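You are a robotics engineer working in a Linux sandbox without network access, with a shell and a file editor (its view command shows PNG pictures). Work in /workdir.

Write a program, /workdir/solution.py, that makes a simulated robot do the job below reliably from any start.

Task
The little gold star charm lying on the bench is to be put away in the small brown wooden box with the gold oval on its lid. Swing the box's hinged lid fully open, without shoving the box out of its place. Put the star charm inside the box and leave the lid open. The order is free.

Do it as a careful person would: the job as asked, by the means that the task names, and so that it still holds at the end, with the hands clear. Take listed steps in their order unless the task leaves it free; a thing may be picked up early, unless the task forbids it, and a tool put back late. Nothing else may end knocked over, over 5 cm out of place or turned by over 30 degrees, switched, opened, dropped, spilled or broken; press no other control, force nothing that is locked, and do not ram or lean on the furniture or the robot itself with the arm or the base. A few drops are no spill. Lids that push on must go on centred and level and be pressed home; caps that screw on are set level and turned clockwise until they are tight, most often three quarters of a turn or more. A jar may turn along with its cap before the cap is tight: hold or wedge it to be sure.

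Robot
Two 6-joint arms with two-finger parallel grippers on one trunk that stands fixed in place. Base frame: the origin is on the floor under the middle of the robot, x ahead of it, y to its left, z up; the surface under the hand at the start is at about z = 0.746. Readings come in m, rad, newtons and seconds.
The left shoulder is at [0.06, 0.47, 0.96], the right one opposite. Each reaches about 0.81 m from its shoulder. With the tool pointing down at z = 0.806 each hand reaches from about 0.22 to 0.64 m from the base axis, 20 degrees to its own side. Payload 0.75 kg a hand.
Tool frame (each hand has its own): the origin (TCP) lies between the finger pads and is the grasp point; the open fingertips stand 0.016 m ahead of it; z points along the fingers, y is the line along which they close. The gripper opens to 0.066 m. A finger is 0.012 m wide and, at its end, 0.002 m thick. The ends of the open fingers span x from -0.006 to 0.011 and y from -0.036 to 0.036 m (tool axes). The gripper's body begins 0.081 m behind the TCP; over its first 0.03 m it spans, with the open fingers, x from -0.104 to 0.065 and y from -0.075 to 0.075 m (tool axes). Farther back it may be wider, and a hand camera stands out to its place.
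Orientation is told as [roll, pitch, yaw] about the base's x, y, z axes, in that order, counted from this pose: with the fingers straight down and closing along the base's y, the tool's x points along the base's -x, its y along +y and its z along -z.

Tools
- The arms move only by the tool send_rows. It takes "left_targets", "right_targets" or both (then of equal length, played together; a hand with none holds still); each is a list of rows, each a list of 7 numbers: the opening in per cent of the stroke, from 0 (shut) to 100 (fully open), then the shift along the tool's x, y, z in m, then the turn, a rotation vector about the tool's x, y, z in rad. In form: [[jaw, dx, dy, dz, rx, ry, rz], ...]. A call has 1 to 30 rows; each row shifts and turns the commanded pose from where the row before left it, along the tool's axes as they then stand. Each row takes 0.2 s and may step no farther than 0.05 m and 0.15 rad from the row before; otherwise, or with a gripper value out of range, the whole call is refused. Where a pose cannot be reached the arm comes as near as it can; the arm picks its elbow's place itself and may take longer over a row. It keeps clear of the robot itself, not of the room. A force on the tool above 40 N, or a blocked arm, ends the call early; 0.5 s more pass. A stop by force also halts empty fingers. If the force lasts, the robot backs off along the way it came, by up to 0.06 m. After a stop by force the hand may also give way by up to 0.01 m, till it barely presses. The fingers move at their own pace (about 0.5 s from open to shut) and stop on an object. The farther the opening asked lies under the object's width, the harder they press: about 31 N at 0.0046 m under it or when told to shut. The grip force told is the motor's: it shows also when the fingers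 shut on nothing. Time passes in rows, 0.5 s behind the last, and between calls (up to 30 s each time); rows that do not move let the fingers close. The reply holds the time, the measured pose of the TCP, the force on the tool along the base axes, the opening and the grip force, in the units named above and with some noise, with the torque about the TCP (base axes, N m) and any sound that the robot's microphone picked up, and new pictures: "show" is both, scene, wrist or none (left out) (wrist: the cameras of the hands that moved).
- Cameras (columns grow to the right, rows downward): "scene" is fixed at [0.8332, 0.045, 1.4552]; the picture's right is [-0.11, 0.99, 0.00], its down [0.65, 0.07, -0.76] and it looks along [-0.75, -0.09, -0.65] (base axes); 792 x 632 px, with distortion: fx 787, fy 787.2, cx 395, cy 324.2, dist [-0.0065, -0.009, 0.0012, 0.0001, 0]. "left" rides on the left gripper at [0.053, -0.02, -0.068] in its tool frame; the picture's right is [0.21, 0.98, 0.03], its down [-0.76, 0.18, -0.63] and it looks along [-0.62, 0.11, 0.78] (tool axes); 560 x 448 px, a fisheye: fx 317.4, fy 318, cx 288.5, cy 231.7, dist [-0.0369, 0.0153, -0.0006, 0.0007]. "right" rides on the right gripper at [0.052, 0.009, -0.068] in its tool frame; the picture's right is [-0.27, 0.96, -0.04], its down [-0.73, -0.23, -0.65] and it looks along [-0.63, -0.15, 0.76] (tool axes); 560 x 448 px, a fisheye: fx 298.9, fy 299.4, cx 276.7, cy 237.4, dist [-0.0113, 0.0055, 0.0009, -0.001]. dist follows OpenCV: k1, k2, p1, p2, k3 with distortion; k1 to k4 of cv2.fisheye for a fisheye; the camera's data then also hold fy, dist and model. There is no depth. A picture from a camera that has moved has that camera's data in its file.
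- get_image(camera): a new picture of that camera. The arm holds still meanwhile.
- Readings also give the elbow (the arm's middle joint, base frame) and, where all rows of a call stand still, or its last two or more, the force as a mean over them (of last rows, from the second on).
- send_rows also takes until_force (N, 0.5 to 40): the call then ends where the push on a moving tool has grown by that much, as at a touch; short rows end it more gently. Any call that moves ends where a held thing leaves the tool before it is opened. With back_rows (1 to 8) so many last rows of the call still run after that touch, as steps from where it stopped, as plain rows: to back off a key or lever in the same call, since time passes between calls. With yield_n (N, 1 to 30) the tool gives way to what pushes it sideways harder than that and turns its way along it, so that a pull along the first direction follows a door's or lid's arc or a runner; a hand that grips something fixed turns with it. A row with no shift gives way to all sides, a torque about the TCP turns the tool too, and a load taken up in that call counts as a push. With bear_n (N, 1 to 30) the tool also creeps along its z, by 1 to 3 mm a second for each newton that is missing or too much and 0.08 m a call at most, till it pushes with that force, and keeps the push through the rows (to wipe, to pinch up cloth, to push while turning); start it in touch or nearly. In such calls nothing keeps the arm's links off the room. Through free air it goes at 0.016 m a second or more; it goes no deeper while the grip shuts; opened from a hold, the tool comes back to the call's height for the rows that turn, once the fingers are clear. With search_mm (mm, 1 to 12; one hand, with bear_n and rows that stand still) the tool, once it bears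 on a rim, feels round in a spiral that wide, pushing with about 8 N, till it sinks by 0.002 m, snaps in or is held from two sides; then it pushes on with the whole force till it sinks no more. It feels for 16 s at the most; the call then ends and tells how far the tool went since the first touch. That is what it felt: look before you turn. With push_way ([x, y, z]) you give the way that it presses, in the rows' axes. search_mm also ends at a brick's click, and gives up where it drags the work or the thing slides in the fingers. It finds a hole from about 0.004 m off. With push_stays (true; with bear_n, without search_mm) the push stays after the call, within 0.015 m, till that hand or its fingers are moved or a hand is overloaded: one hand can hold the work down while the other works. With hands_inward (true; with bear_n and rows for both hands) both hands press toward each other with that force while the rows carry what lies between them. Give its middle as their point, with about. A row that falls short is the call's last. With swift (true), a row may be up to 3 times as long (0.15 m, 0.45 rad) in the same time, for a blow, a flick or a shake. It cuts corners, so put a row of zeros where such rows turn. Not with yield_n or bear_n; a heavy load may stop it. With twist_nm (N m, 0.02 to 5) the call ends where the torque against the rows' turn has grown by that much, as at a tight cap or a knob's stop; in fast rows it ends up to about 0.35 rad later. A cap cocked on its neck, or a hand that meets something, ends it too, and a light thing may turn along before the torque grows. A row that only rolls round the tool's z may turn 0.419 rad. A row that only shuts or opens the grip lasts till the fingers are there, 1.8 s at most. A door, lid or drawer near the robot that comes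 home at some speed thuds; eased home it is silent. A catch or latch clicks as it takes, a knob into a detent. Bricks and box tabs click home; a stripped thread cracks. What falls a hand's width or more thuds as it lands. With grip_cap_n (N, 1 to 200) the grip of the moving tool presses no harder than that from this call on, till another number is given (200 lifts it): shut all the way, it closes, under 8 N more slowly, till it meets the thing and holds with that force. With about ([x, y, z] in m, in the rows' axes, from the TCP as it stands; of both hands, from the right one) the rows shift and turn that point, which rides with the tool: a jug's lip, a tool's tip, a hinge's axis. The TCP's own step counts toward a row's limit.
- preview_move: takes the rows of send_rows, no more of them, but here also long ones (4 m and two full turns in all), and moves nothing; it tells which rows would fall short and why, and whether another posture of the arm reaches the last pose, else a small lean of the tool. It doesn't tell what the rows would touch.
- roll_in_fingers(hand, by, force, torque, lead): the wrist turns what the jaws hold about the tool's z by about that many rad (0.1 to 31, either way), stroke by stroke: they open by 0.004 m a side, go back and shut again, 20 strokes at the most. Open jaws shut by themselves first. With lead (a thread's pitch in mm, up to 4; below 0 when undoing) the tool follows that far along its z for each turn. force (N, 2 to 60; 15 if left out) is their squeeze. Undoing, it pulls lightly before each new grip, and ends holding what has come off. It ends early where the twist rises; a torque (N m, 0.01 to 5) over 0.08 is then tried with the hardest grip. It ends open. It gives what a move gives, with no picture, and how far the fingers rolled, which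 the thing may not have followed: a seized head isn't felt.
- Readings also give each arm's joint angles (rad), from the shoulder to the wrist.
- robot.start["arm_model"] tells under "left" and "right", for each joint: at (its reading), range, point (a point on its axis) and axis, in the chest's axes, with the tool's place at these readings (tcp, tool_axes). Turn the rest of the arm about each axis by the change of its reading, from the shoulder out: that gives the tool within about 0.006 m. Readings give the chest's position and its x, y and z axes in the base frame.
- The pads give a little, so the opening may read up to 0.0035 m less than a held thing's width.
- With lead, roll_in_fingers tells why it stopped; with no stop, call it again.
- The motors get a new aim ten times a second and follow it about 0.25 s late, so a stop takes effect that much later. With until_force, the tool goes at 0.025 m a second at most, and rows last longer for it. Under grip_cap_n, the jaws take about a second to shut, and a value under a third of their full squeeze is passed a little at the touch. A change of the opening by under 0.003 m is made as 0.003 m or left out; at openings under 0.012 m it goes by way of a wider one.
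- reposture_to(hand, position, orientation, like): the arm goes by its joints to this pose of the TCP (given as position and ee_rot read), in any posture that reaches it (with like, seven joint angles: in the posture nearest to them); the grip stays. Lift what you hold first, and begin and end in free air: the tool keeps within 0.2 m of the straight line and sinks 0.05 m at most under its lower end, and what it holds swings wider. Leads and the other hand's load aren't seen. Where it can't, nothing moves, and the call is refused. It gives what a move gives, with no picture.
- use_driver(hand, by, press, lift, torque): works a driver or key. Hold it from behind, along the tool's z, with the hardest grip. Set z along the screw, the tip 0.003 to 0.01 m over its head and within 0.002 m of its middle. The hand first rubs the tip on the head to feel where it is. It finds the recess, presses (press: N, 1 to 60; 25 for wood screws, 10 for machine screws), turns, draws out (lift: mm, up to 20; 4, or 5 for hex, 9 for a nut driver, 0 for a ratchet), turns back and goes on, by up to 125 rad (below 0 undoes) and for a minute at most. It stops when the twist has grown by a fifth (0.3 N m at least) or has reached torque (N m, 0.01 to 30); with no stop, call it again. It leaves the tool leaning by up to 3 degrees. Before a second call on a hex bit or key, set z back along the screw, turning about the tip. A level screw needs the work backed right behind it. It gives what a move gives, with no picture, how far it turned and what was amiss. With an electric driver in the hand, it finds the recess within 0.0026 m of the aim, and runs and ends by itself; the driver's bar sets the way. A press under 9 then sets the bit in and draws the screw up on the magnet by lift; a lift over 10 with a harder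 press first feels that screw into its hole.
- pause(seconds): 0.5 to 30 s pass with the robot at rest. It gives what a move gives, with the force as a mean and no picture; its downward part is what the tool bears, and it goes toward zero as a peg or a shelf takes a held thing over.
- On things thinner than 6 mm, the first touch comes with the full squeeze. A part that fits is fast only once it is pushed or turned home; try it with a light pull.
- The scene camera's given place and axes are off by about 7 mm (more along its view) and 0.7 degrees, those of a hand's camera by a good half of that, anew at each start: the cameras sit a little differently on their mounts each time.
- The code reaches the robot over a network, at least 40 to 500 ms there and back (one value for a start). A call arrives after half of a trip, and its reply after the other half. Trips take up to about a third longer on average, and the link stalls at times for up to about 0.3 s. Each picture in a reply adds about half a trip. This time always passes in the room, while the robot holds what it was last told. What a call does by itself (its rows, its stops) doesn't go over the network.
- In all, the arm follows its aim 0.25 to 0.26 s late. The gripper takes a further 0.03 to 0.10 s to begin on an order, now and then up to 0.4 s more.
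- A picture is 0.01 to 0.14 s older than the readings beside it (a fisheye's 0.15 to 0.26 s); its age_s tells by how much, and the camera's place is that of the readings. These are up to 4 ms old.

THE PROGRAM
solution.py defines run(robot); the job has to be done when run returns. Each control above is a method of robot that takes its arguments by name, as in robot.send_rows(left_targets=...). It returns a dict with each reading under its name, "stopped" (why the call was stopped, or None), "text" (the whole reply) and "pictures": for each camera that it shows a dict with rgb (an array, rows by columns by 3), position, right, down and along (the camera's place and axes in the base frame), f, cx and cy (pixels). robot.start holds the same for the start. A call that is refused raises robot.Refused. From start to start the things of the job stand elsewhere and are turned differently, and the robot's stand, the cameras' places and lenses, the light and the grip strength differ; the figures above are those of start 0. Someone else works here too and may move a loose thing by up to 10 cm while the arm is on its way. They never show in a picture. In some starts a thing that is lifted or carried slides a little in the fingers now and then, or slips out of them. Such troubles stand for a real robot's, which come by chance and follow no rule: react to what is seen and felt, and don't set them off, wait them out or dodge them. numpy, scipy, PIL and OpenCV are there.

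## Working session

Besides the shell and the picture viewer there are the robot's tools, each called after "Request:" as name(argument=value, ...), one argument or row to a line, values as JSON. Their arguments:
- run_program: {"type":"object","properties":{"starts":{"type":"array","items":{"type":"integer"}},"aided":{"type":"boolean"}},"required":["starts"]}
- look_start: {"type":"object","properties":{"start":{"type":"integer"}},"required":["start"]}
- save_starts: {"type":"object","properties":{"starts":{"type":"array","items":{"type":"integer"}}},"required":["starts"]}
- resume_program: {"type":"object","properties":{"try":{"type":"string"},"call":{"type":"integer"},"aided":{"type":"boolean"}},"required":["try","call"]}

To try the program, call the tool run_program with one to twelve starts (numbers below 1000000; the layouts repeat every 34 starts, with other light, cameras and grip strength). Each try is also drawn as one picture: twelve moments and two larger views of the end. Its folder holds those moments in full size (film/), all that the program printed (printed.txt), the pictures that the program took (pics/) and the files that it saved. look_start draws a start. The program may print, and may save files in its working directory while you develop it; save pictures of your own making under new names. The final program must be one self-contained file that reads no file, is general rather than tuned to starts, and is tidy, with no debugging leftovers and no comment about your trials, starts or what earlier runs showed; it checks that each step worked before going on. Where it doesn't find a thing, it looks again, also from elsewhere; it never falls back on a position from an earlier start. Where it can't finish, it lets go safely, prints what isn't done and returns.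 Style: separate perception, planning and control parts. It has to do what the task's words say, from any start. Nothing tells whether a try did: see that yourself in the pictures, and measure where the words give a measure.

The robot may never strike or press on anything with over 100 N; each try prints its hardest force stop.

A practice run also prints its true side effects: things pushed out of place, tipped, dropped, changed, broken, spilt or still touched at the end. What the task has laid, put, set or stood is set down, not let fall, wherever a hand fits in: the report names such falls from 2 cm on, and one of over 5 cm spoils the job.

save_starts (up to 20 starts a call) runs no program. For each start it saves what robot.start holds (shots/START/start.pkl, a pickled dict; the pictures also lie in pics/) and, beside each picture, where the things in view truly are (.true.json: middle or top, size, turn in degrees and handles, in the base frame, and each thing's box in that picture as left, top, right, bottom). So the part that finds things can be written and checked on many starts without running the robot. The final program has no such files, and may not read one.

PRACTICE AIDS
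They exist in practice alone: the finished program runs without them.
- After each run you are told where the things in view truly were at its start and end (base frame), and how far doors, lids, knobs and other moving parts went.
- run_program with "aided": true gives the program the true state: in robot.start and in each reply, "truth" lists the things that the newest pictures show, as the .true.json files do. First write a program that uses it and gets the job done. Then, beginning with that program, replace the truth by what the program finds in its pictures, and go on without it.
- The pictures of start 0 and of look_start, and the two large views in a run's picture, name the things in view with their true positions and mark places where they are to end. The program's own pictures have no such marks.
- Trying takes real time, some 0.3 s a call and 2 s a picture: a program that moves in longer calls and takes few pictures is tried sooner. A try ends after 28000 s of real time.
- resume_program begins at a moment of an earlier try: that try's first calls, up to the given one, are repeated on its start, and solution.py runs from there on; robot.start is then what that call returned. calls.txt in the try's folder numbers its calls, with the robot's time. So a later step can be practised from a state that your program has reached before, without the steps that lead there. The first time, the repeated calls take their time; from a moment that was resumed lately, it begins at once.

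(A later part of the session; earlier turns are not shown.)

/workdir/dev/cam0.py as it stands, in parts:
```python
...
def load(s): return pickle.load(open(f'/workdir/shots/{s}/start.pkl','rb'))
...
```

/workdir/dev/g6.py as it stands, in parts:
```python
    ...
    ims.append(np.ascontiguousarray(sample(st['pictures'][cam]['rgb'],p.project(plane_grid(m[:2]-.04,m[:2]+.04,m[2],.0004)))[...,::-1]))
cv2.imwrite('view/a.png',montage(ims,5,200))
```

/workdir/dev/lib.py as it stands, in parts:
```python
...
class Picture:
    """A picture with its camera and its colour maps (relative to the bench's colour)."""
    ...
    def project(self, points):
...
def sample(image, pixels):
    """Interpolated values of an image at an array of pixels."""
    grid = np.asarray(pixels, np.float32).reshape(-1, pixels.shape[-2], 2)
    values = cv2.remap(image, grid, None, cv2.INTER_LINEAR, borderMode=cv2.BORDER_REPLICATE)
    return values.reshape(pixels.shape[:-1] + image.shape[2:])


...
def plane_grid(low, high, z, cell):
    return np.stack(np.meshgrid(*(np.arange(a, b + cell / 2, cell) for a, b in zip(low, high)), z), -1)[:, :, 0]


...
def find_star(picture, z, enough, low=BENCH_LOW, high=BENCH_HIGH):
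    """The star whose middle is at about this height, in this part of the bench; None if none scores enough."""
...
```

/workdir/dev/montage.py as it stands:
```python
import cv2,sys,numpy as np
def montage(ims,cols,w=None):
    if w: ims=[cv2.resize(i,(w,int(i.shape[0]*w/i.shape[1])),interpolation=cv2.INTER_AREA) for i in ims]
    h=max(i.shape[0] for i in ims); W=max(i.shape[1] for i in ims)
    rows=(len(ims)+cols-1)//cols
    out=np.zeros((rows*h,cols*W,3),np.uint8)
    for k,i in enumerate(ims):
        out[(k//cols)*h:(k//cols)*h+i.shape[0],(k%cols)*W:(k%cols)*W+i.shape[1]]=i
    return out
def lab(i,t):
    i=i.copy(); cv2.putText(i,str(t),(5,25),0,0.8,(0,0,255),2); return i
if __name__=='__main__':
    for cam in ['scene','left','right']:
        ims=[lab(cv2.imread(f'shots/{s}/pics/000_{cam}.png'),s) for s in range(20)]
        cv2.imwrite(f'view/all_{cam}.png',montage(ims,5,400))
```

Request:
run_program(
  starts=[24,25,26,27,28,29,30,31,32,33],
)

```text
start 24: the program ran to its end; ended at 176 s after 99 calls; force stops 0; side effects: none; picture: runs/051_start24/film.png
truly, at the start (base frame, m): music box lid middle [0.356, 0.276, 0.815], turned to 5.3 degrees (shut 0.0, open 100.0); star charm middle [0.377, -0.141, 0.746], turned -159.0 degrees; music box middle [0.356, 0.276, 0.774], turned -17.0 degrees; music box crank middle [0.353, 0.212, 0.773], turned to 0.5 degrees (shut 0.0, open 360.0); gel brush middle [0.565, 0.466, 0.823], turned -90.0 degrees; gel brush middle [0.565, 0.439, 0.823], turned -90.0 degrees; brush washer key middle [0.482, -0.162, 0.771], slid to -0.0 (shut 0.0, open 0.002); music box swan middle [0.356, 0.276, 0.778], turned to 0.0 degrees (shut 0.0, open 360.0); loose nail tip middle [0.467, 0.448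, 0.745], turned 46.0 degrees; bangle middle [0.531, 0.087, 0.751], turned -93.0 degrees; emery board middle [0.477, 0.534, 0.745], turned 93.0 degrees; nail drill bit middle [0.478, 0.192, 0.754], turned to 0.0 degrees (shut 0.0, open 360.0); nail polish cap middle [0.549, 0.358, 0.798], turned -126.0 degrees; ring dish middle [0.532, 0.105, 0.749], turned -93.0 degrees; ring middle [0.518, 0.149, 0.75], turned -93.0 degrees; gel brush pot middle [0.565, 0.452, 0.786], turned -90.0 degrees
truly, at the end (base frame, m): music box lid middle [0.375, 0.328, 0.849], turned to 100.0 degrees (shut 0.0, open 100.0); star charm middle [0.325, 0.306, 0.774], turned -100.0 degrees; music box middle [0.359, 0.277, 0.774], turned -18.0 degrees; bag sealer arm middle [0.397, -0.553, 0.809], turned to -0.0 degrees (shut 0.0, open 18.0); packing board middle [0.318, -0.551, 0.793], turned -90.0 degrees; gel brush middle [0.565, 0.439, 0.823], turned -90.0 degrees; gel brush middle [0.565, 0.466, 0.823], turned -90.0 degrees; nail polish cap middle [0.549, 0.358, 0.798], turned -126.0 degrees; loose nail tip middle [0.467, 0.448, 0.745], turned 46.0 degrees; music box swan middle [0.359, 0.277, 0.778], turned to -0.4 degrees (shut 0.0, open 360.0); bag sealer middle [0.396, -0.571, 0.769], turned -91.0 degrees; gel brush pot middle [0.565, 0.452, 0.786], turned -90.0 degrees; water jug middle [0.532, -0.311, 0.806], turned -110.0 degrees; emery board middle [0.477, 0.534, 0.745], turned 93.0 degrees; loose nail tip middle [0.513, 0.423, 0.745], turned -70.0 degrees; nail drill switch middle [0.478, 0.284, 0.773], slid to 0.0 (shut 0.0, open 0.008)
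truly, parts that move: music box lid turns from 0 (shut) to 100 (open) degrees: 5.3 at the start, 4.7 to 100 on the way, 100 at the end; music box crank turns from 0 (shut) to 360 (open) degrees: 0.5 at the start, 0.5 to 1.6 on the way, 1.6 at the end; brush washer key slides from 0 (shut) to 2 (open) mm: -0 at the start, -0 to -0 on the way, -0 at the end; music box swan turns from 0 (shut) to 360 (open) degrees: 0 at the start, -0.4 to 0 on the way, -0.4 at the end; nail drill bit turns from 0 (shut) to 360 (open) degrees: 0 at the start, 0 to 0 on the way, 0 at the end; bag sealer arm turns from 0 (shut) to 18 (open) degrees: -0 at the start, -0 to -0 on the way, -0 at the end; nail drill switch slides from 0 (shut) to 8 (open) mm: 0 at the start, 0 to 0 on the way, 0 at the end; brush washer mat turns from 0 (shut) to 360 (open) degrees: -0 at the start, -0 to -0 on the way, -0 at the end
Setback: the star is not in sight.
The lid is open and the star lies in the box.

start 25: the program ran to its end; ended at 608 s after 325 calls; force stops 0; side effects: none; picture: runs/051_start25/film.png
truly, at the start (base frame, m): music box lid middle [0.415, 0.096, 0.812], turned to -0.0 degrees (shut 0.0, open 100.0); star charm middle [0.371, -0.12, 0.748], turned 132.0 degrees; music box middle [0.414, 0.096, 0.776], turned 83.0 degrees; music box crank middle [0.478, 0.106, 0.774], turned to 0.5 degrees (shut 0.0, open 360.0); nail drill switch middle [0.542, 0.228, 0.774], slid to 0.0 (shut 0.0, open 0.008); nail drill middle [0.544, 0.225, 0.757], turned -65.0 degrees; nail polish cap middle [0.645, 0.183, 0.8], turned -62.0 degrees; nail polish cap middle [0.642, 0.261, 0.8], turned -46.0 degrees
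truly, at the end (base frame, m): music box lid middle [0.371, 0.099, 0.851], turned to 97.3 degrees (shut 0.0, open 100.0); star charm middle [0.415, 0.128, 0.776], turned 99.0 degrees; music box middle [0.423, 0.096, 0.776], turned 86.0 degrees; bag sealer arm middle [0.503, -0.645, 0.811], turned to -0.0 degrees (shut 0.0, open 18.0); packing board middle [0.425, -0.643, 0.756], turned -90.0 degrees; emery board middle [0.574, 0.442, 0.747], turned -87.0 degrees; gel brush middle [0.662, 0.376, 0.824], turned -90.0 degrees; gel brush middle [0.662, 0.349, 0.824], turned -90.0 degrees; loose nail tip middle [0.575, 0.342, 0.747], turned 35.0 degrees; nail drill switch middle [0.542, 0.228, 0.774], slid to 0.0 (shut 0.0, open 0.008); emery board middle [0.608, 0.458, 0.747], turned 83.0 degrees; brush washer key middle [0.585, -0.253, 0.772], slid to -0.0 (shut 0.0, open 0.002); nail drill middle [0.544, 0.225, 0.757], turned -65.0 degrees; bag sealer middle [0.503, -0.663, 0.77], turned -90.0 degrees; loose nail tip middle [0.61, 0.332, 0.747], turned -70.0 degrees; loose nail tip middle [0.63, 0.4, 0.747], turned -35.0 degrees
truly, parts that move: music box lid turns from 0 (shut) to 100 (open) degrees: -0 at the start, -0 to 97.3 on the way, 97.3 at the end; music box crank turns from 0 (shut) to 360 (open) degrees: 0.5 at the start, 0.5 to 12.7 on the way, 12.7 at the end; nail drill switch slides from 0 (shut) to 8 (open) mm: 0 at the start, 0 to 0 on the way, 0 at the end; bag sealer arm turns from 0 (shut) to 18 (open) degrees: -0 at the start, -0 to -0 on the way, -0 at the end; brush washer key slides from 0 (shut) to 2 (open) mm: -0 at the start, -0 to -0 on the way, -0 at the end; brush washer mat turns from 0 (shut) to 360 (open) degrees: -0 at the start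, -0 to -0 on the way, -0 at the end; nail drill bit turns from 0 (shut) to 360 (open) degrees: 0 at the start, 0 to 0 on the way, 0 at the end; ultrasonic cleaner key slides from 0 (shut) to 2 (open) mm: -0 at the start, -0 to -0 on the way, -0 at the end
The lid is open and the star lies in the box.

start 26: the program ran to its end; ended at 164 s after 84 calls; force stops 4, the hardest at 40 N; side effects: none; picture: runs/051_start26/film.png
truly, at the start (base frame, m): music box lid middle [0.345, 0.172, 0.832], turned to 11.2 degrees (shut 0.0, open 100.0); star charm middle [0.292, -0.198, 0.759], turned 5.0 degrees; music box middle [0.344, 0.172, 0.787], turned -56.0 degrees; music box crank middle [0.302, 0.123, 0.786], turned to 0.5 degrees (shut 0.0, open 360.0); bangle middle [0.592, 0.061, 0.764], turned -90.0 degrees; make-up brush middle [0.583, -0.035, 0.766], turned 0.0 degrees; make-up brush middle [0.583, -0.065, 0.766], turned 0.0 degrees; ring middle [0.575, 0.124, 0.763], turned -90.0 degrees; ring dish middle [0.592, 0.08, 0.762], turned -90.0 degrees; make-up brush middle [0.583, -0.095, 0.766], turned 0.0 degrees; brush washer mat middle [0.584, -0.195, 0.789], turned to -0.0 degrees (shut 0.0, open 360.0); brush washer middle [0.57, -0.195, 0.794], turned -90.0 degrees; ring middle [0.61, 0.125, 0.763], turned -90.0 degrees; felt cleaning pad middle [0.591, 0.185, 0.769]; nail drill switch middle [0.524, 0.274, 0.786], slid to 0.0 (shut 0.0, open 0.008); nail drill middle [0.525, 0.271, 0.769], turned -71.0 degrees
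truly, at the end (base frame, m): music box lid middle [0.389, 0.204, 0.862], turned to 98.7 degrees (shut 0.0, open 100.0); star charm middle [0.382, 0.165, 0.787], turned 97.0 degrees; music box middle [0.347, 0.173, 0.787], turned -53.0 degrees; bag sealer arm middle [0.437, -0.588, 0.822], turned to -0.0 degrees (shut 0.0, open 18.0); gel brush middle [0.589, 0.433, 0.836], turned -90.0 degrees; gel brush middle [0.59, 0.406, 0.836], turned -90.0 degrees; packing board middle [0.359, -0.587, 0.768], turned -89.0 degrees; emery board middle [0.501, 0.5, 0.758], turned 93.0 degrees; water jug middle [0.569, -0.344, 0.819], turned -110.0 degrees; gel brush pot middle [0.589, 0.42, 0.799], turned -90.0 degrees; bag sealer middle [0.438, -0.606, 0.782], turned -90.0 degrees; emery board middle [0.535, 0.514, 0.758], turned -97.0 degrees; loose nail tip middle [0.538, 0.389, 0.758], turned -70.0 degrees; nail polish cap middle [0.584, 0.316, 0.811], turned -44.0 degrees; loose nail tip middle [0.557, 0.458, 0.758], turned -35.0 degrees; nail drill switch middle [0.524, 0.274, 0.786], slid to 0.0 (shut 0.0, open 0.008)
truly, parts that move: music box lid turns from 0 (shut) to 100 (open) degrees: 11.2 at the start, 10.9 to 98.7 on the way, 98.7 at the end; music box crank turns from 0 (shut) to 360 (open) degrees: 0.5 at the start, 0.5 to 1.1 on the way, 1.1 at the end; brush washer mat turns from 0 (shut) to 360 (open) degrees: -0 at the start, -0 to -0 on the way, -0 at the end; nail drill switch slides from 0 (shut) to 8 (open) mm: 0 at the start, 0 to 0 on the way, 0 at the end; bag sealer arm turns from 0 (shut) to 18 (open) degrees: -0 at the start, -0 to -0 on the way, -0 at the end; wax warmer dial turns from 0 (shut) to 120 (open) degrees: 0 at the start, 0 to 0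 on the way, 0 at the end; nail drill bit turns from 0 (shut) to 360 (open) degrees: 0 at the start, 0 to 0 on the way, 0 at the end; music box swan turns from 0 (shut) to 360 (open) degrees: 0 at the start, -0.3 to 0 on the way, -0.2 at the end
The lid is open and the star lies in the box.

start 27: the program ran to its end; ended at 195 s after 94 calls; force stops 0; side effects: none; picture: runs/051_start27/film.png
truly, at the start (base frame, m): music box lid middle [0.276, -0.024, 0.821], turned to 10.2 degrees (shut 0.0, open 100.0); star charm middle [0.387, -0.121, 0.749], turned -124.0 degrees; music box middle [0.276, -0.023, 0.777], turned 178.0 degrees; music box crank middle [0.261, 0.04, 0.776], turned to 0.5 degrees (shut 0.0, open 360.0); nail drill bit middle [0.469, 0.117, 0.757], turned to 0.0 degrees (shut 0.0, open 360.0); nail drill switch middle [0.493, 0.206, 0.776], slid to 0.0 (shut 0.0, open 0.008); nail drill middle [0.492, 0.202, 0.759], turned -105.0 degrees; brush washer key middle [0.45, -0.266, 0.774], slid to -0.0 (shut 0.0, open 0.002); nail polish cap middle [0.559, 0.213, 0.801], turned -63.0 degrees; ring middle [0.539, 0.05, 0.753], turned -87.0 degrees; brush washer mat middle [0.516, -0.249, 0.779], turned to -0.0 degrees (shut 0.0, open 360.0); nail polish bottle middle [0.559, 0.213, 0.769], turned -63.0 degrees; brush washer middle [0.503, -0.253, 0.784], turned -76.0 degrees; felt cleaning pad middle [0.591, 0.11, 0.759]; ring middle [0.577, 0.051, 0.753], turned -87.0 degrees; ring dish middle [0.559, 0.01, 0.752], turned -87.0 degrees
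truly, at the end (base frame, m): music box lid middle [0.273, -0.082, 0.852], turned to 97.3 degrees (shut 0.0, open 100.0); star charm middle [0.245, -0.036, 0.777], turned -66.0 degrees; music box middle [0.276, -0.03, 0.777], turned 177.0 degrees; water jug middle [0.512, -0.413, 0.808], turned -116.0 degrees; bag sealer arm middle [0.356, -0.642, 0.812], turned to -0.0 degrees (shut 0.0, open 18.0); gel brush middle [0.616, 0.358, 0.826], turned -96.0 degrees; brush washer key middle [0.45, -0.266, 0.774], slid to -0.0 (shut 0.0, open 0.002); emery board middle [0.535, 0.432, 0.748], turned -93.0 degrees; gel brush middle [0.613, 0.331, 0.826], turned -96.0 degrees; tin of wax middle [0.556, -0.494, 0.763], turned -96.0 degrees; loose nail tip middle [0.526, 0.333, 0.748], turned 29.0 degrees; packing board middle [0.278, -0.632, 0.758], turned -95.0 degrees; emery board middle [0.57, 0.444, 0.748], turned -103.0 degrees; tin of wax middle [0.549, -0.569, 0.763], turned -96.0 degrees; brush washer mat middle [0.516, -0.249, 0.779], turned to -0.0 degrees (shut 0.0, open 360.0); bag sealer middle [0.354, -0.66, 0.772], turned -96.0 degrees
truly, parts that move: music box lid turns from 0 (shut) to 100 (open) degrees: 10.2 at the start, 10.2 to 97.3 on the way, 97.3 at the end; music box crank turns from 0 (shut) to 360 (open) degrees: 0.5 at the start, 0.5 to 0.7 on the way, 0.7 at the end; nail drill bit turns from 0 (shut) to 360 (open) degrees: 0 at the start, 0 to 0 on the way, 0 at the end; nail drill switch slides from 0 (shut) to 8 (open) mm: 0 at the start, 0 to 0 on the way, 0 at the end; brush washer key slides from 0 (shut) to 2 (open) mm: -0 at the start, -0 to -0 on the way, -0 at the end; brush washer mat turns from 0 (shut) to 360 (open) degrees: -0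 at the start, -0 to -0 on the way, -0 at the end; music box swan turns from 0 (shut) to 360 (open) degrees: 0 at the start, -0.2 to 0 on the way, -0.1 at the end; bag sealer arm turns from 0 (shut) to 18 (open) degrees: -0 at the start, -0 to -0 on the way, -0 at the end
The lid is open and the star lies in the box.

start 28: the program ran to its end; ended at 174 s after 85 calls; force stops 0; side effects: none; picture: runs/051_start28/film.png
truly, at the start (base frame, m): music box lid middle [0.347, 0.179, 0.818], turned to 7.7 degrees (shut 0.0, open 100.0); star charm middle [0.405, -0.127, 0.747], turned 104.0 degrees; music box middle [0.346, 0.179, 0.775], turned -80.0 degrees; music box crank middle [0.288, 0.152, 0.774], turned to 0.5 degrees (shut 0.0, open 360.0); brush washer key middle [0.513, -0.126, 0.772], slid to -0.0 (shut 0.0, open 0.002); brush washer mat middle [0.581, -0.123, 0.777], turned to -0.0 degrees (shut 0.0, open 360.0); make-up brush middle [0.566, -0.027, 0.754], turned -3.0 degrees; brush washer middle [0.567, -0.123, 0.783], turned -88.0 degrees; make-up brush middle [0.576, 0.007, 0.754], turned 2.0 degrees; make-up brush middle [0.574, 0.037, 0.754], turned 2.0 degrees; bangle middle [0.558, 0.141, 0.753], turned -95.0 degrees; ring dish middle [0.559, 0.158, 0.75], turned -95.0 degrees; ring middle [0.546, 0.201, 0.751], turned -95.0 degrees; water jug middle [0.571, -0.272, 0.807], turned -108.0 degrees; ring middle [0.582, 0.198, 0.752], turned -95.0 degrees; ultrasonic cleaner key middle [0.69, 0.017, 0.778], slid to -0.0 (shut 0.0, open 0.002)
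truly, at the end (base frame, m): music box lid middle [0.401, 0.183, 0.85], turned to 99.9 degrees (shut 0.0, open 100.0); star charm middle [0.371, 0.144, 0.775], turned -142.0 degrees; music box middle [0.348, 0.175, 0.775], turned -81.0 degrees; bag sealer arm middle [0.448, -0.521, 0.81], turned to -0.0 degrees (shut 0.0, open 18.0); gel brush middle [0.566, 0.479, 0.824], turned -88.0 degrees; gel brush middle [0.564, 0.506, 0.824], turned -88.0 degrees; loose nail tip middle [0.429, 0.464, 0.746], turned 74.0 degrees; packing board middle [0.37, -0.522, 0.756], turned -87.0 degrees; bag sealer middle [0.449, -0.539, 0.77], turned -88.0 degrees; gel brush pot middle [0.565, 0.492, 0.787], turned -88.0 degrees; nail drill middle [0.534, 0.355, 0.757], turned -73.0 degrees; nail polish cap middle [0.615, 0.329, 0.799], turned -46.0 degrees; nail polish bottle middle [0.595, 0.382, 0.768], turned -85.0 degrees; water jug middle [0.571, -0.272, 0.807], turned -108.0 degrees; music box swan middle [0.348, 0.175, 0.779], turned to -0.1 degrees (shut 0.0, open 360.0); nail drill bit middle [0.559, 0.271, 0.755], turned to 0.0 degrees (shut 0.0, open 360.0)
truly, parts that move: music box lid turns from 0 (shut) to 100 (open) degrees: 7.7 at the start, 7.4 to 99.9 on the way, 99.9 at the end; music box crank turns from 0 (shut) to 360 (open) degrees: 0.5 at the start, 0.5 to 0.7 on the way, 0.7 at the end; brush washer key slides from 0 (shut) to 2 (open) mm: -0 at the start, -0 to -0 on the way, -0 at the end; brush washer mat turns from 0 (shut) to 360 (open) degrees: -0 at the start, -0 to -0 on the way, -0 at the end; ultrasonic cleaner key slides from 0 (shut) to 2 (open) mm: -0 at the start, -0 to -0 on the way, -0 at the end; bag sealer arm turns from 0 (shut) to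 18 (open) degrees: -0 at the start, -0 to -0 on the way, -0 at the end; tweezers' sprung leg turns from 0 (shut) to 6 (open) degrees: -0 at the start, -0 to -0 on the way, -0 at the end; nail drill switch slides from 0 (shut) to 8 (open) mm: 0 at the start, 0 to 0 on the way, 0 at the end
Setback: the work is not where it was.
The lid is open and the star lies in the box.

start 29: the program ran to its end; ended at 193 s after 87 calls; force stops 0; side effects: none; picture: runs/051_start29/film.png
truly, at the start (base frame, m): music box lid middle [0.389, 0.083, 0.833], turned to 10.2 degrees (shut 0.0, open 100.0); star charm middle [0.264, -0.224, 0.761], turned -152.0 degrees; music box middle [0.39, 0.083, 0.789], turned 92.0 degrees; music box swan middle [0.39, 0.083, 0.793], turned to 0.0 degrees (shut 0.0, open 360.0); music box crank middle [0.451, 0.102, 0.788], turned to 0.5 degrees (shut 0.0, open 360.0); nail drill bit middle [0.41, 0.199, 0.769], turned to 0.0 degrees (shut 0.0, open 360.0); nail drill switch middle [0.439, 0.286, 0.787], slid to 0.0 (shut 0.0, open 0.008); nail drill middle [0.438, 0.283, 0.77], turned -108.0 degrees; ring middle [0.539, 0.12, 0.765], turned -88.0 degrees; nail polish cap middle [0.562, 0.246, 0.813], turned -100.0 degrees; bangle middle [0.559, 0.063, 0.766], turned -88.0 degrees; ring dish middle [0.558, 0.08, 0.764], turned -88.0 degrees; felt cleaning pad middle [0.571, 0.185, 0.771]; nail polish bottle middle [0.562, 0.246, 0.781], turned -100.0 degrees; ring middle [0.578, 0.121, 0.765], turned -88.0 degrees; brush washer key middle [0.482, -0.155, 0.786], slid to -0.0 (shut 0.0, open 0.002)
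truly, at the end (base frame, m): music box lid middle [0.331, 0.081, 0.863], turned to 100.0 degrees (shut 0.0, open 100.0); star charm middle [0.37, 0.052, 0.789], turned 104.0 degrees; music box middle [0.385, 0.083, 0.789], turned 91.0 degrees; bag sealer arm middle [0.404, -0.585, 0.824], turned to -0.0 degrees (shut 0.0, open 18.0); gel brush middle [0.573, 0.434, 0.837], turned -91.0 degrees; gel brush middle [0.573, 0.407, 0.837], turned -91.0 degrees; nail drill switch middle [0.439, 0.286, 0.787], slid to 0.0 (shut 0.0, open 0.008); loose nail tip middle [0.486, 0.401, 0.76], turned 34.0 degrees; packing board middle [0.325, -0.583, 0.77], turned -90.0 degrees; water jug middle [0.539, -0.343, 0.82], turned -111.0 degrees; emery board middle [0.486, 0.501, 0.76], turned -88.0 degrees; nail drill middle [0.438, 0.283, 0.77], turned -108.0 degrees; gel brush pot middle [0.573, 0.42, 0.8], turned -91.0 degrees; bag sealer middle [0.404, -0.603, 0.783], turned -91.0 degrees; loose nail tip middle [0.521, 0.391, 0.76], turned -71.0 degrees; emery board middle [0.52, 0.516, 0.76], turned -98.0 degrees
truly, parts that move: music box lid turns from 0 (shut) to 100 (open) degrees: 10.2 at the start, 7.7 to 100 on the way, 100 at the end; music box swan turns from 0 (shut) to 360 (open) degrees: 0 at the start, -0.4 to 0 on the way, -0.4 at the end; music box crank turns from 0 (shut) to 360 (open) degrees: 0.5 at the start, 0.4 to 1.3 on the way, 1.3 at the end; nail drill bit turns from 0 (shut) to 360 (open) degrees: 0 at the start, 0 to 0 on the way, 0 at the end; nail drill switch slides from 0 (shut) to 8 (open) mm: 0 at the start, 0 to 0 on the way, 0 at the end; brush washer key slides from 0 (shut) to 2 (open) mm: -0 at the start, -0 to -0 on the way, -0 at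 the end; bag sealer arm turns from 0 (shut) to 18 (open) degrees: -0 at the start, -0 to -0 on the way, -0 at the end; brush washer mat turns from 0 (shut) to 360 (open) degrees: -0 at the start, -0 to -0 on the way, -0 at the end
The lid is open and the star lies in the box.

start 30: the program ran to its end; ended at 191 s after 99 calls; force stops 0; side effects: none; picture: runs/051_start30/film.png
truly, at the start (base frame, m): music box lid middle [0.308, 0.016, 0.831], turned to 10.9 degrees (shut 0.0, open 100.0); star charm middle [0.345, -0.175, 0.758], turned 32.0 degrees; music box middle [0.307, 0.017, 0.786], turned -151.0 degrees; music box crank middle [0.262, 0.063, 0.785], turned to 0.5 degrees (shut 0.0, open 360.0); brush washer key middle [0.419, -0.169, 0.783], slid to -0.0 (shut 0.0, open 0.002); brush washer mat middle [0.485, -0.184, 0.789], turned to -0.0 degrees (shut 0.0, open 360.0); brush washer middle [0.472, -0.181, 0.794], turned -103.0 degrees; water jug middle [0.488, -0.341, 0.818], turned -112.0 degrees; ring middle [0.466, 0.116, 0.762], turned -90.0 degrees; bangle middle [0.485, 0.059, 0.764], turned -90.0 degrees; nail drill bit middle [0.481, 0.157, 0.767], turned to 0.0 degrees (shut 0.0, open 360.0); ring dish middle [0.484, 0.076, 0.761], turned -90.0 degrees; nail drill switch middle [0.474, 0.249, 0.785], slid to 0.0 (shut 0.0, open 0.008); ring middle [0.505, 0.117, 0.763], turned -90.0 degrees; make-up brush middle [0.514, -0.063, 0.765], turned -2.0 degrees; nail drill middle [0.474, 0.245, 0.768], turned -85.0 degrees
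truly, at the end (base frame, m): music box lid middle [0.333, -0.034, 0.861], turned to 98.8 degrees (shut 0.0, open 100.0); star charm middle [0.292, -0.017, 0.786], turned 112.0 degrees; music box middle [0.307, 0.012, 0.786], turned -151.0 degrees; bag sealer arm middle [0.347, -0.58, 0.822], turned to -0.0 degrees (shut 0.0, open 18.0); gel brush middle [0.541, 0.435, 0.835], turned -92.0 degrees; gel brush middle [0.54, 0.408, 0.835], turned -92.0 degrees; water jug middle [0.488, -0.341, 0.818], turned -112.0 degrees; loose nail tip middle [0.453, 0.404, 0.757], turned 33.0 degrees; gel brush pot middle [0.541, 0.421, 0.798], turned -92.0 degrees; emery board middle [0.456, 0.504, 0.757], turned -89.0 degrees; loose nail tip middle [0.488, 0.393, 0.757], turned -72.0 degrees; emery board middle [0.49, 0.518, 0.757], turned -99.0 degrees; loose nail tip middle [0.51, 0.46, 0.757], turned -37.0 degrees; tin of wax middle [0.537, -0.419, 0.772], turned -92.0 degrees; packing board middle [0.268, -0.575, 0.767], turned -92.0 degrees; bag sealer middle [0.346, -0.598, 0.781], turned -92.0 degrees
truly, parts that move: music box lid turns from 0 (shut) to 100 (open) degrees: 10.9 at the start, 10.7 to 98.8 on the way, 98.8 at the end; music box crank turns from 0 (shut) to 360 (open) degrees: 0.5 at the start, 0.5 to 0.7 on the way, 0.7 at the end; brush washer key slides from 0 (shut) to 2 (open) mm: -0 at the start, -0 to -0 on the way, -0 at the end; brush washer mat turns from 0 (shut) to 360 (open) degrees: -0 at the start, -0 to -0 on the way, -0 at the end; nail drill bit turns from 0 (shut) to 360 (open) degrees: 0 at the start, 0 to 0 on the way, 0 at the end; nail drill switch slides from 0 (shut) to 8 (open) mm: 0 at the start, 0 to 0 on the way, 0 at the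 end; bag sealer arm turns from 0 (shut) to 18 (open) degrees: -0 at the start, -0 to -0 on the way, -0 at the end; music box swan turns from 0 (shut) to 360 (open) degrees: 0 at the start, -0.2 to 0 on the way, -0.2 at the end
Setback: the work is not where it was.
The lid is open and the star lies in the box.

start 31: the program ran to its end; ended at 169 s after 87 calls; force stops 0; side effects: wax tin was pushed out of place; water jug was pushed out of place; picture: runs/051_start31/film.png
truly, at the start (base frame, m): music box lid middle [0.284, 0.198, 0.822], turned to 19.2 degrees (shut 0.0, open 100.0); star charm middle [0.305, 0.035, 0.743], turned 43.0 degrees; music box middle [0.287, 0.199, 0.771], turned 115.0 degrees; bag sealer arm middle [0.457, -0.479, 0.806], turned to -0.0 degrees (shut 0.0, open 18.0); gel brush middle [0.51, 0.526, 0.82], turned -84.0 degrees; nail polish cap middle [0.506, 0.415, 0.795], turned -56.0 degrees; gel brush middle [0.507, 0.553, 0.82], turned -84.0 degrees; nail drill switch middle [0.401, 0.38, 0.77], slid to 0.0 (shut 0.0, open 0.008); nail polish cap middle [0.545, 0.432, 0.795], turned -81.0 degrees; nail polish cap middle [0.541, 0.467, 0.795], turned -108.0 degrees; packing board middle [0.379, -0.486, 0.752], turned -84.0 degrees; bag sealer middle [0.459, -0.497, 0.766], turned -84.0 degrees; nail drill middle [0.4, 0.376, 0.753], turned -105.0 degrees; nail polish bottle middle [0.506, 0.415, 0.764], turned -56.0 degrees; gel brush pot middle [0.508, 0.539, 0.783], turned -84.0 degrees; loose nail tip middle [0.397, 0.516, 0.742], turned 37.0 degrees
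truly, at the end (base frame, m): music box lid middle [0.236, 0.178, 0.846], turned to 99.1 degrees (shut 0.0, open 100.0); star charm middle [0.256, 0.23, 0.771], turned 26.0 degrees; music box middle [0.284, 0.202, 0.771], turned 116.0 degrees; bag sealer arm middle [0.457, -0.479, 0.806], turned to -0.0 degrees (shut 0.0, open 18.0); nail drill switch middle [0.401, 0.38, 0.77], slid to 0.0 (shut 0.0, open 0.008); packing board middle [0.379, -0.486, 0.752], turned -84.0 degrees; nail drill middle [0.4, 0.376, 0.753], turned -105.0 degrees; bag sealer middle [0.459, -0.497, 0.766], turned -84.0 degrees; loose nail tip middle [0.397, 0.516, 0.742], turned 37.0 degrees; gel brush pot middle [0.508, 0.539, 0.783], turned -84.0 degrees; loose nail tip middle [0.46, 0.504, 0.742], turned -64.0 degrees; nail drill bit middle [0.377, 0.291, 0.751], turned to 0.0 degrees (shut 0.0, open 360.0); music box crank middle [0.332, 0.244, 0.77], turned to 1.8 degrees (shut 0.0, open 360.0); nail polish bottle middle [0.545, 0.432, 0.764], turned -81.0 degrees; loose nail tip middle [0.472, 0.574, 0.742], turned -29.0 degrees; emery board middle [0.412, 0.609, 0.742], turned -81.0 degrees
truly, parts that move: music box lid turns from 0 (shut) to 100 (open) degrees: 19.2 at the start, 19 to 99.1 on the way, 99.1 at the end; bag sealer arm turns from 0 (shut) to 18 (open) degrees: -0 at the start, -0 to -0 on the way, -0 at the end; nail drill switch slides from 0 (shut) to 8 (open) mm: 0 at the start, 0 to 0 on the way, 0 at the end; music box swan turns from 0 (shut) to 360 (open) degrees: 0 at the start, -0.1 to 0 on the way, -0.1 at the end; music box crank turns from 0 (shut) to 360 (open) degrees: 0.5 at the start, 0.5 to 1.8 on the way, 1.8 at the end; nail drill bit turns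 from 0 (shut) to 360 (open) degrees: 0 at the start, 0 to 0 on the way, 0 at the end; photo turntable switch slides from 0 (shut) to 8 (open) mm: 0 at the start, 0 to 0 on the way, 0 at the end; brush washer key slides from 0 (shut) to 2 (open) mm: -0 at the start, -0 to -0 on the way, -0 at the end
Setback: the star is not in sight.
The lid is open and the star lies in the box.

start 32: the program ran to its end; ended at 240 s after 102 calls; force stops 0; side effects: none; picture: runs/051_start32/film.png
truly, at the start (base frame, m): music box lid middle [0.375, -0.007, 0.833], turned to 8.3 degrees (shut 0.0, open 100.0); star charm middle [0.341, -0.206, 0.762], turned 131.0 degrees; music box middle [0.375, -0.007, 0.79], turned 38.0 degrees; music box crank middle [0.427, -0.046, 0.789], turned to 0.5 degrees (shut 0.0, open 360.0); nail drill bit middle [0.463, 0.161, 0.77], turned to 0.0 degrees (shut 0.0, open 360.0); nail drill switch middle [0.48, 0.251, 0.789], slid to 0.0 (shut 0.0, open 0.008); brush washer key middle [0.445, -0.268, 0.787], slid to -0.0 (shut 0.0, open 0.002); nail drill middle [0.48, 0.247, 0.772], turned -101.0 degrees; brush washer mat middle [0.508, -0.242, 0.793], turned to -0.0 degrees (shut 0.0, open 360.0); brush washer middle [0.495, -0.248, 0.798], turned -68.0 degrees
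truly, at the end (base frame, m): music box lid middle [0.346, 0.034, 0.865], turned to 100.0 degrees (shut 0.0, open 100.0); star charm middle [0.399, 0.029, 0.79], turned -162.0 degrees; music box middle [0.379, -0.008, 0.79], turned 38.0 degrees; bag sealer arm middle [0.384, -0.622, 0.826], turned to -0.0 degrees (shut 0.0, open 18.0); packing board middle [0.306, -0.613, 0.809], turned -95.0 degrees; water jug middle [0.538, -0.391, 0.822], turned -115.0 degrees; brush washer key middle [0.445, -0.268, 0.787], slid to -0.0 (shut 0.0, open 0.002); nail drill switch middle [0.48, 0.251, 0.789], slid to 0.0 (shut 0.0, open 0.008); bag sealer middle [0.382, -0.64, 0.785], turned -95.0 degrees; loose nail tip middle [0.545, 0.354, 0.761], turned 30.0 degrees; tin of wax middle [0.583, -0.472, 0.776], turned -95.0 degrees; nail drill middle [0.48, 0.247, 0.772], turned -101.0 degrees; brush washer mat middle [0.508, -0.242, 0.793], turned to -0.0 degrees (shut 0.0, open 360.0); tin of wax middle [0.576, -0.547, 0.776], turned -95.0 degrees; brush washer middle [0.495, -0.248, 0.798], turned -68.0 degrees; loose nail tip middle [0.579, 0.341, 0.761], turned -75.0 degrees
truly, parts that move: music box lid turns from 0 (shut) to 100 (open) degrees: 8.3 at the start, 8.2 to 100 on the way, 100 at the end; music box crank turns from 0 (shut) to 360 (open) degrees: 0.5 at the start, 0.5 to 0.8 on the way, 0.8 at the end; nail drill bit turns from 0 (shut) to 360 (open) degrees: 0 at the start, 0 to 0 on the way, 0 at the end; nail drill switch slides from 0 (shut) to 8 (open) mm: 0 at the start, 0 to 0 on the way, 0 at the end; brush washer key slides from 0 (shut) to 2 (open) mm: -0 at the start, -0 to -0 on the way, -0 at the end; brush washer mat turns from 0 (shut) to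 360 (open) degrees: -0 at the start, -0 to -0 on the way, -0 at the end; ultrasonic cleaner key slides from 0 (shut) to 2 (open) mm: -0 at the start, -0 to -0 on the way, -0 at the end; music box swan turns from 0 (shut) to 360 (open) degrees: 0 at the start, -0.1 to 0 on the way, -0 at the end
The lid is open and the star lies in the box.

start 33: the program ran to its end; ended at 728 s after 350 calls; force stops 0; side effects: none; picture: runs/051_start33/film.png
truly, at the start (base frame, m): music box lid middle [0.33, 0.248, 0.824], turned to 15.7 degrees (shut 0.0, open 100.0); star charm middle [0.408, 0.026, 0.747], turned 2.0 degrees; music box middle [0.328, 0.248, 0.775], turned -79.0 degrees; nail drill switch middle [0.457, 0.38, 0.774], slid to 0.0 (shut 0.0, open 0.008); nail drill bit middle [0.384, 0.323, 0.756], turned to 0.0 degrees (shut 0.0, open 360.0); music box crank middle [0.27, 0.219, 0.774], turned to 0.5 degrees (shut 0.0, open 360.0); nail drill middle [0.454, 0.378, 0.757], turned -142.0 degrees; gel brush middle [0.544, 0.48, 0.824], turned -90.0 degrees; nail polish cap middle [0.531, 0.311, 0.799], turned -38.0 degrees; gel brush middle [0.544, 0.507, 0.824], turned -90.0 degrees; loose nail tip middle [0.454, 0.44, 0.747], turned 38.0 degrees; brush washer key middle [0.471, -0.122, 0.772], slid to -0.0 (shut 0.0, open 0.002); nail polish cap middle [0.569, 0.419, 0.799], turned -114.0 degrees; loose nail tip middle [0.492, 0.464, 0.747], turned -70.0 degrees; nail polish bottle middle [0.531, 0.311, 0.768], turned -38.0 degrees; gel brush pot middle [0.544, 0.494, 0.787], turned -90.0 degrees
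truly, at the end (base frame, m): music box lid middle [0.384, 0.255, 0.85], turned to 99.6 degrees (shut 0.0, open 100.0); star charm middle [0.315, 0.294, 0.783], turned 5.0 degrees; music box middle [0.332, 0.245, 0.775], turned -80.0 degrees; bag sealer arm middle [0.392, -0.514, 0.811], turned to -0.0 degrees (shut 0.0, open 18.0); packing board middle [0.313, -0.513, 0.794], turned -89.0 degrees; gel brush middle [0.544, 0.48, 0.824], turned -90.0 degrees; gel brush middle [0.544, 0.507, 0.824], turned -90.0 degrees; nail drill switch middle [0.457, 0.38, 0.774], slid to 0.0 (shut 0.0, open 0.008); bag sealer middle [0.392, -0.532, 0.77], turned -90.0 degrees; nail drill middle [0.454, 0.378, 0.757], turned -142.0 degrees; loose nail tip middle [0.454, 0.44, 0.747], turned 38.0 degrees; nail drill bit middle [0.384, 0.323, 0.756], turned to 0.0 degrees (shut 0.0, open 360.0); nail polish cap middle [0.569, 0.419, 0.799], turned -114.0 degrees; gel brush pot middle [0.544, 0.494, 0.787], turned -90.0 degrees; nail polish cap middle [0.531, 0.311, 0.799], turned -38.0 degrees; loose nail tip middle [0.492, 0.464, 0.747], turned -70.0 degrees
truly, parts that move: music box lid turns from 0 (shut) to 100 (open) degrees: 15.7 at the start, 15.5 to 99.6 on the way, 99.6 at the end; nail drill switch slides from 0 (shut) to 8 (open) mm: 0 at the start, 0 to 0 on the way, 0 at the end; nail drill bit turns from 0 (shut) to 360 (open) degrees: 0 at the start, 0 to 0 on the way, 0 at the end; music box crank turns from 0 (shut) to 360 (open) degrees: 0.5 at the start, 0.5 to 0.9 on the way, 0.9 at the end; brush washer key slides from 0 (shut) to 2 (open) mm: -0 at the start, -0 to -0 on the way, -0 at the end; bag sealer arm turns from 0 (shut) to 18 (open) degrees: -0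 at the start, -0 to -0 on the way, -0 at the end; music box swan turns from 0 (shut) to 360 (open) degrees: 0 at the start, -0.3 to 0 on the way, -0.3 at the end; brush washer mat turns from 0 (shut) to 360 (open) degrees: -0 at the start, -0 to -0 on the way, -0 at the end
Setback: the box is not in sight.
Setback: the box is not in sight.
Setback: the box is not in sight.
Setback: the box is nowhere to be seen.
Setback: the box is not in sight.
Setback: the work is not where it was.
Setback: the box is not in sight.
Setback: the box is not in sight.
Setback: the star has slipped out.
Setback: the box is not in sight.
Setback: the box is nowhere to be seen.
Not done: the lid is not fully open and the star is not in the box.
```

View /workdir/runs/051_start31/film.png

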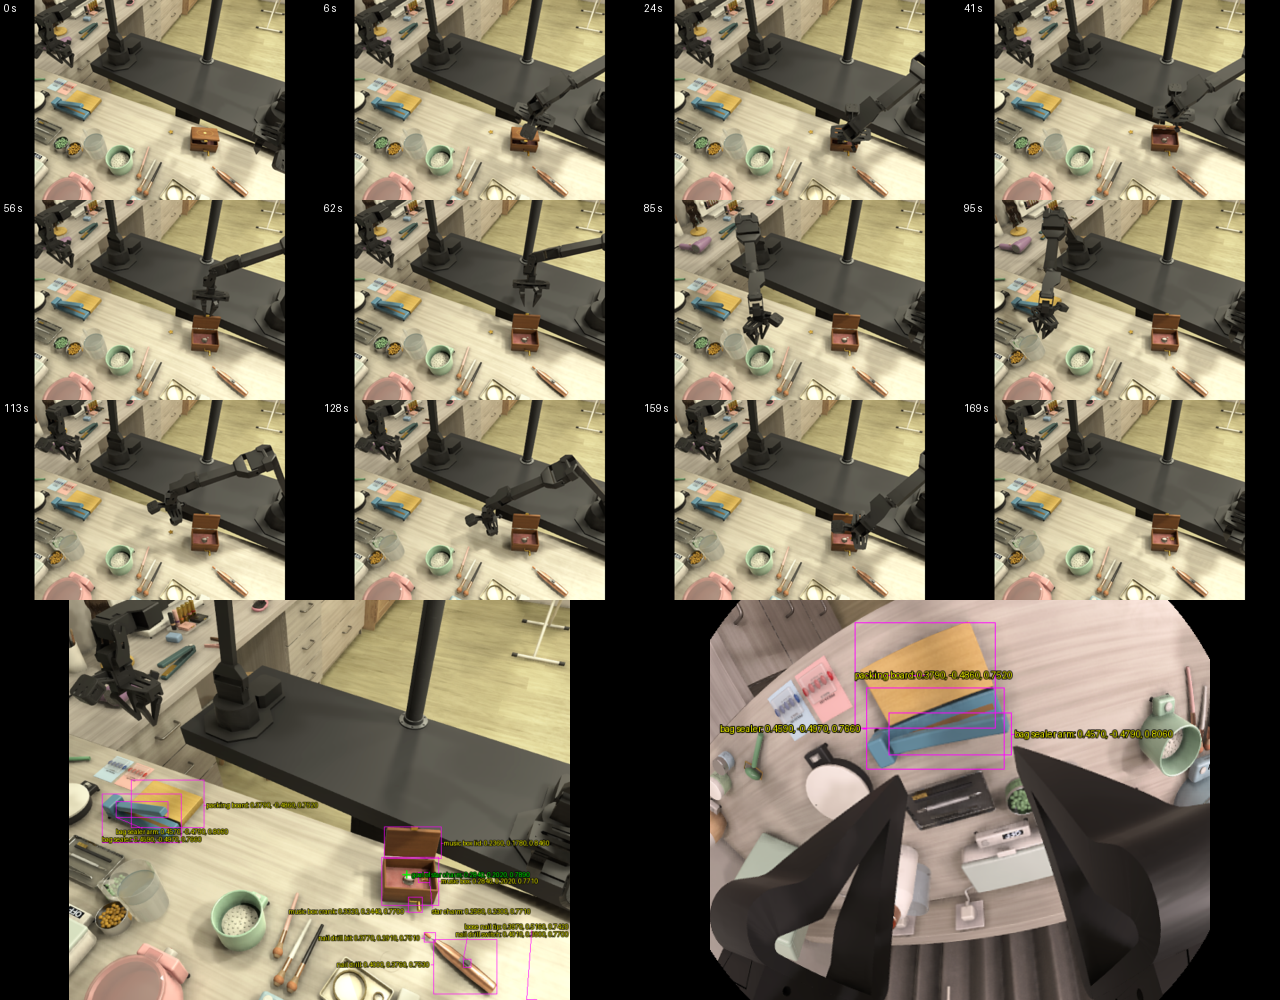

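```bash
cd /workdir && cp solution.py old/clean_051.py; head -12 runs/051_start31/calls.txt | tr '\n' ';'; ls runs/051_start31/film runs/051_start31/pics | grep -v json | tr '\n' ' '; echo; ls runs/051_start33/pics | grep -v json | sed 's/.png//; s/_\(.\).*/\1/' | tr '\n' ' '
```

```text
1 0.7 s get_image;2 0.9 s get_image;3 1.0 s get_image;4 6.1 s send_rows;5 6.1 s get_image;6 13.6 s send_rows;7 17.7 s send_rows;8 18.9 s send_rows;9 20.0 s send_rows;10 21.2 s send_rows;11 22.4 s send_rows;12 22.4 s get_image;runs/051_start31/film: 00_0s.png 01_6s.png 02_24s.png 03_41s.png 04_56s.png 05_62s.png 06_85s.png 07_95s.png 08_113s.png 09_128s.png 10_159s.png 11_169s.png  runs/051_start31/pics: 000_left.png 000_right.png 000_scene.png 001_scene.png 002_left.png 003_right.png 006_left.png 015_left.png 018_left.png 025_left.png 032_left.png 035_left.png 040_left.png 045_left.png 046_scene.png 047_left.png 048_right.png 053_right.png 062_right.png 063_scene.png 064_left.png 065_right.png 075_left.png 078_left.png 086_left.png 095_left.png 097_left.png 106_left.png 
000l 000r 000s 001s 002l 003r 008l 016l 018l 026l 034l 036l 041l 046l 047s 048l 049r 057l 059l 065l 078l 088l 091l 094s 095l 096r 098l 101l 108l 110l 114s 115l 116r 118l 137l 138s 139l 140r 142l 145l 147s 148l 149r 151l 153l 156l 158l 160l 163l 165l 167l 170l 172l 174l 177l 180r 182r 185r 188l 192r 194r 196r 197s 198l 199r 202l 204l 207s 208l 209r 211l 213l 215l 218l 220l 222l 224l 226l 229l 231l 233l 235l 239r 241r 244l 247l 248s 249l 250r 252l 254l 260l 263l 269l 271l 276l 285l 295l 297l 300s 301l 302r 304l 306l 312l 314l 318s 319l 320r 323l 325s 326l 327r 329l 337l 338s 339l 340r 342l 344l 346s 347l 348r 350l 352l 354l 356l 358l 360l 363l 365l 367l 369l 371l 373l 377r 379r 381r 384l 387r 389r 391r 
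```

```bash
cd /workdir && cat >> dev/util.py <<'E'
def filedata(f):
    j=json.load(open(f+'.json'));j['rgb']=cv2.imread(f+'.png')[...,::-1].copy();return j
def candidates(p,z,*a):
    stars=[];o=lib.fit_star
    def spy(*b):
        v=o(*b);stars.append((v,b[2]));return v
    lib.fit_star=spy;lib.find_star(p,z,0,*a);lib.fit_star=o
    return sorted(stars,key=lambda v:-v[0].score)
def patch(data,p,m,r=.04,c=.0004): return np.ascontiguousarray(sample(data['rgb'],p.project(plane_grid(m[:2]-r,m[:2]+r,m[2],c)))[...,::-1])
E
cat > dev/h1.py <<'E'
from util import *
ims=[]
for n in ('046_scene','047_left','048_right','063_scene'):
    d=filedata('runs/051_start31/pics/'+n);p=Picture(d);C=candidates(p,.743)
    print(n,[(v.middle[:2].round(3).tolist(),round(v.score,3),m) for v,m in C[:4]])
    if n in('046_scene','048_right','063_scene'): ims.append(cv2.resize(patch(d,p,C[0][0].middle),(560,448)))
for n in ('046_left','088_left','091_left','110_left','118_left','137_left','297_left','304_left','337_left'):
    ims.append(cv2.imread(f'runs/051_start33/pics/{n}.png'))
cv2.imwrite('view/a.png',montage(ims,4,330))
E
python dev/h1.py
```

```text
046_scene [([0.606, -0.296], inf, False), ([0.606, -0.296], inf, True), ([0.308, 0.043], 1.159, False), ([0.308, 0.043], 1.159, True)]
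047_left [([0.312, 0.057], 1.181, False), ([0.312, 0.057], 1.181, True), ([0.304, -0.323], 0.873, False), ([0.304, -0.323], 0.873, True)]
048_right [([0.483, -0.125], 0.729, False), ([0.456, -0.427], 0.678, False), ([0.456, -0.427], 0.678, True), ([0.565, -0.021], 0.67, True)]
063_scene [([0.308, 0.043], 1.157, False), ([0.308, 0.043], 1.157, True), ([0.57, 0.033], 0.844, False), ([0.589, 0.163], 0.776, True)]
```

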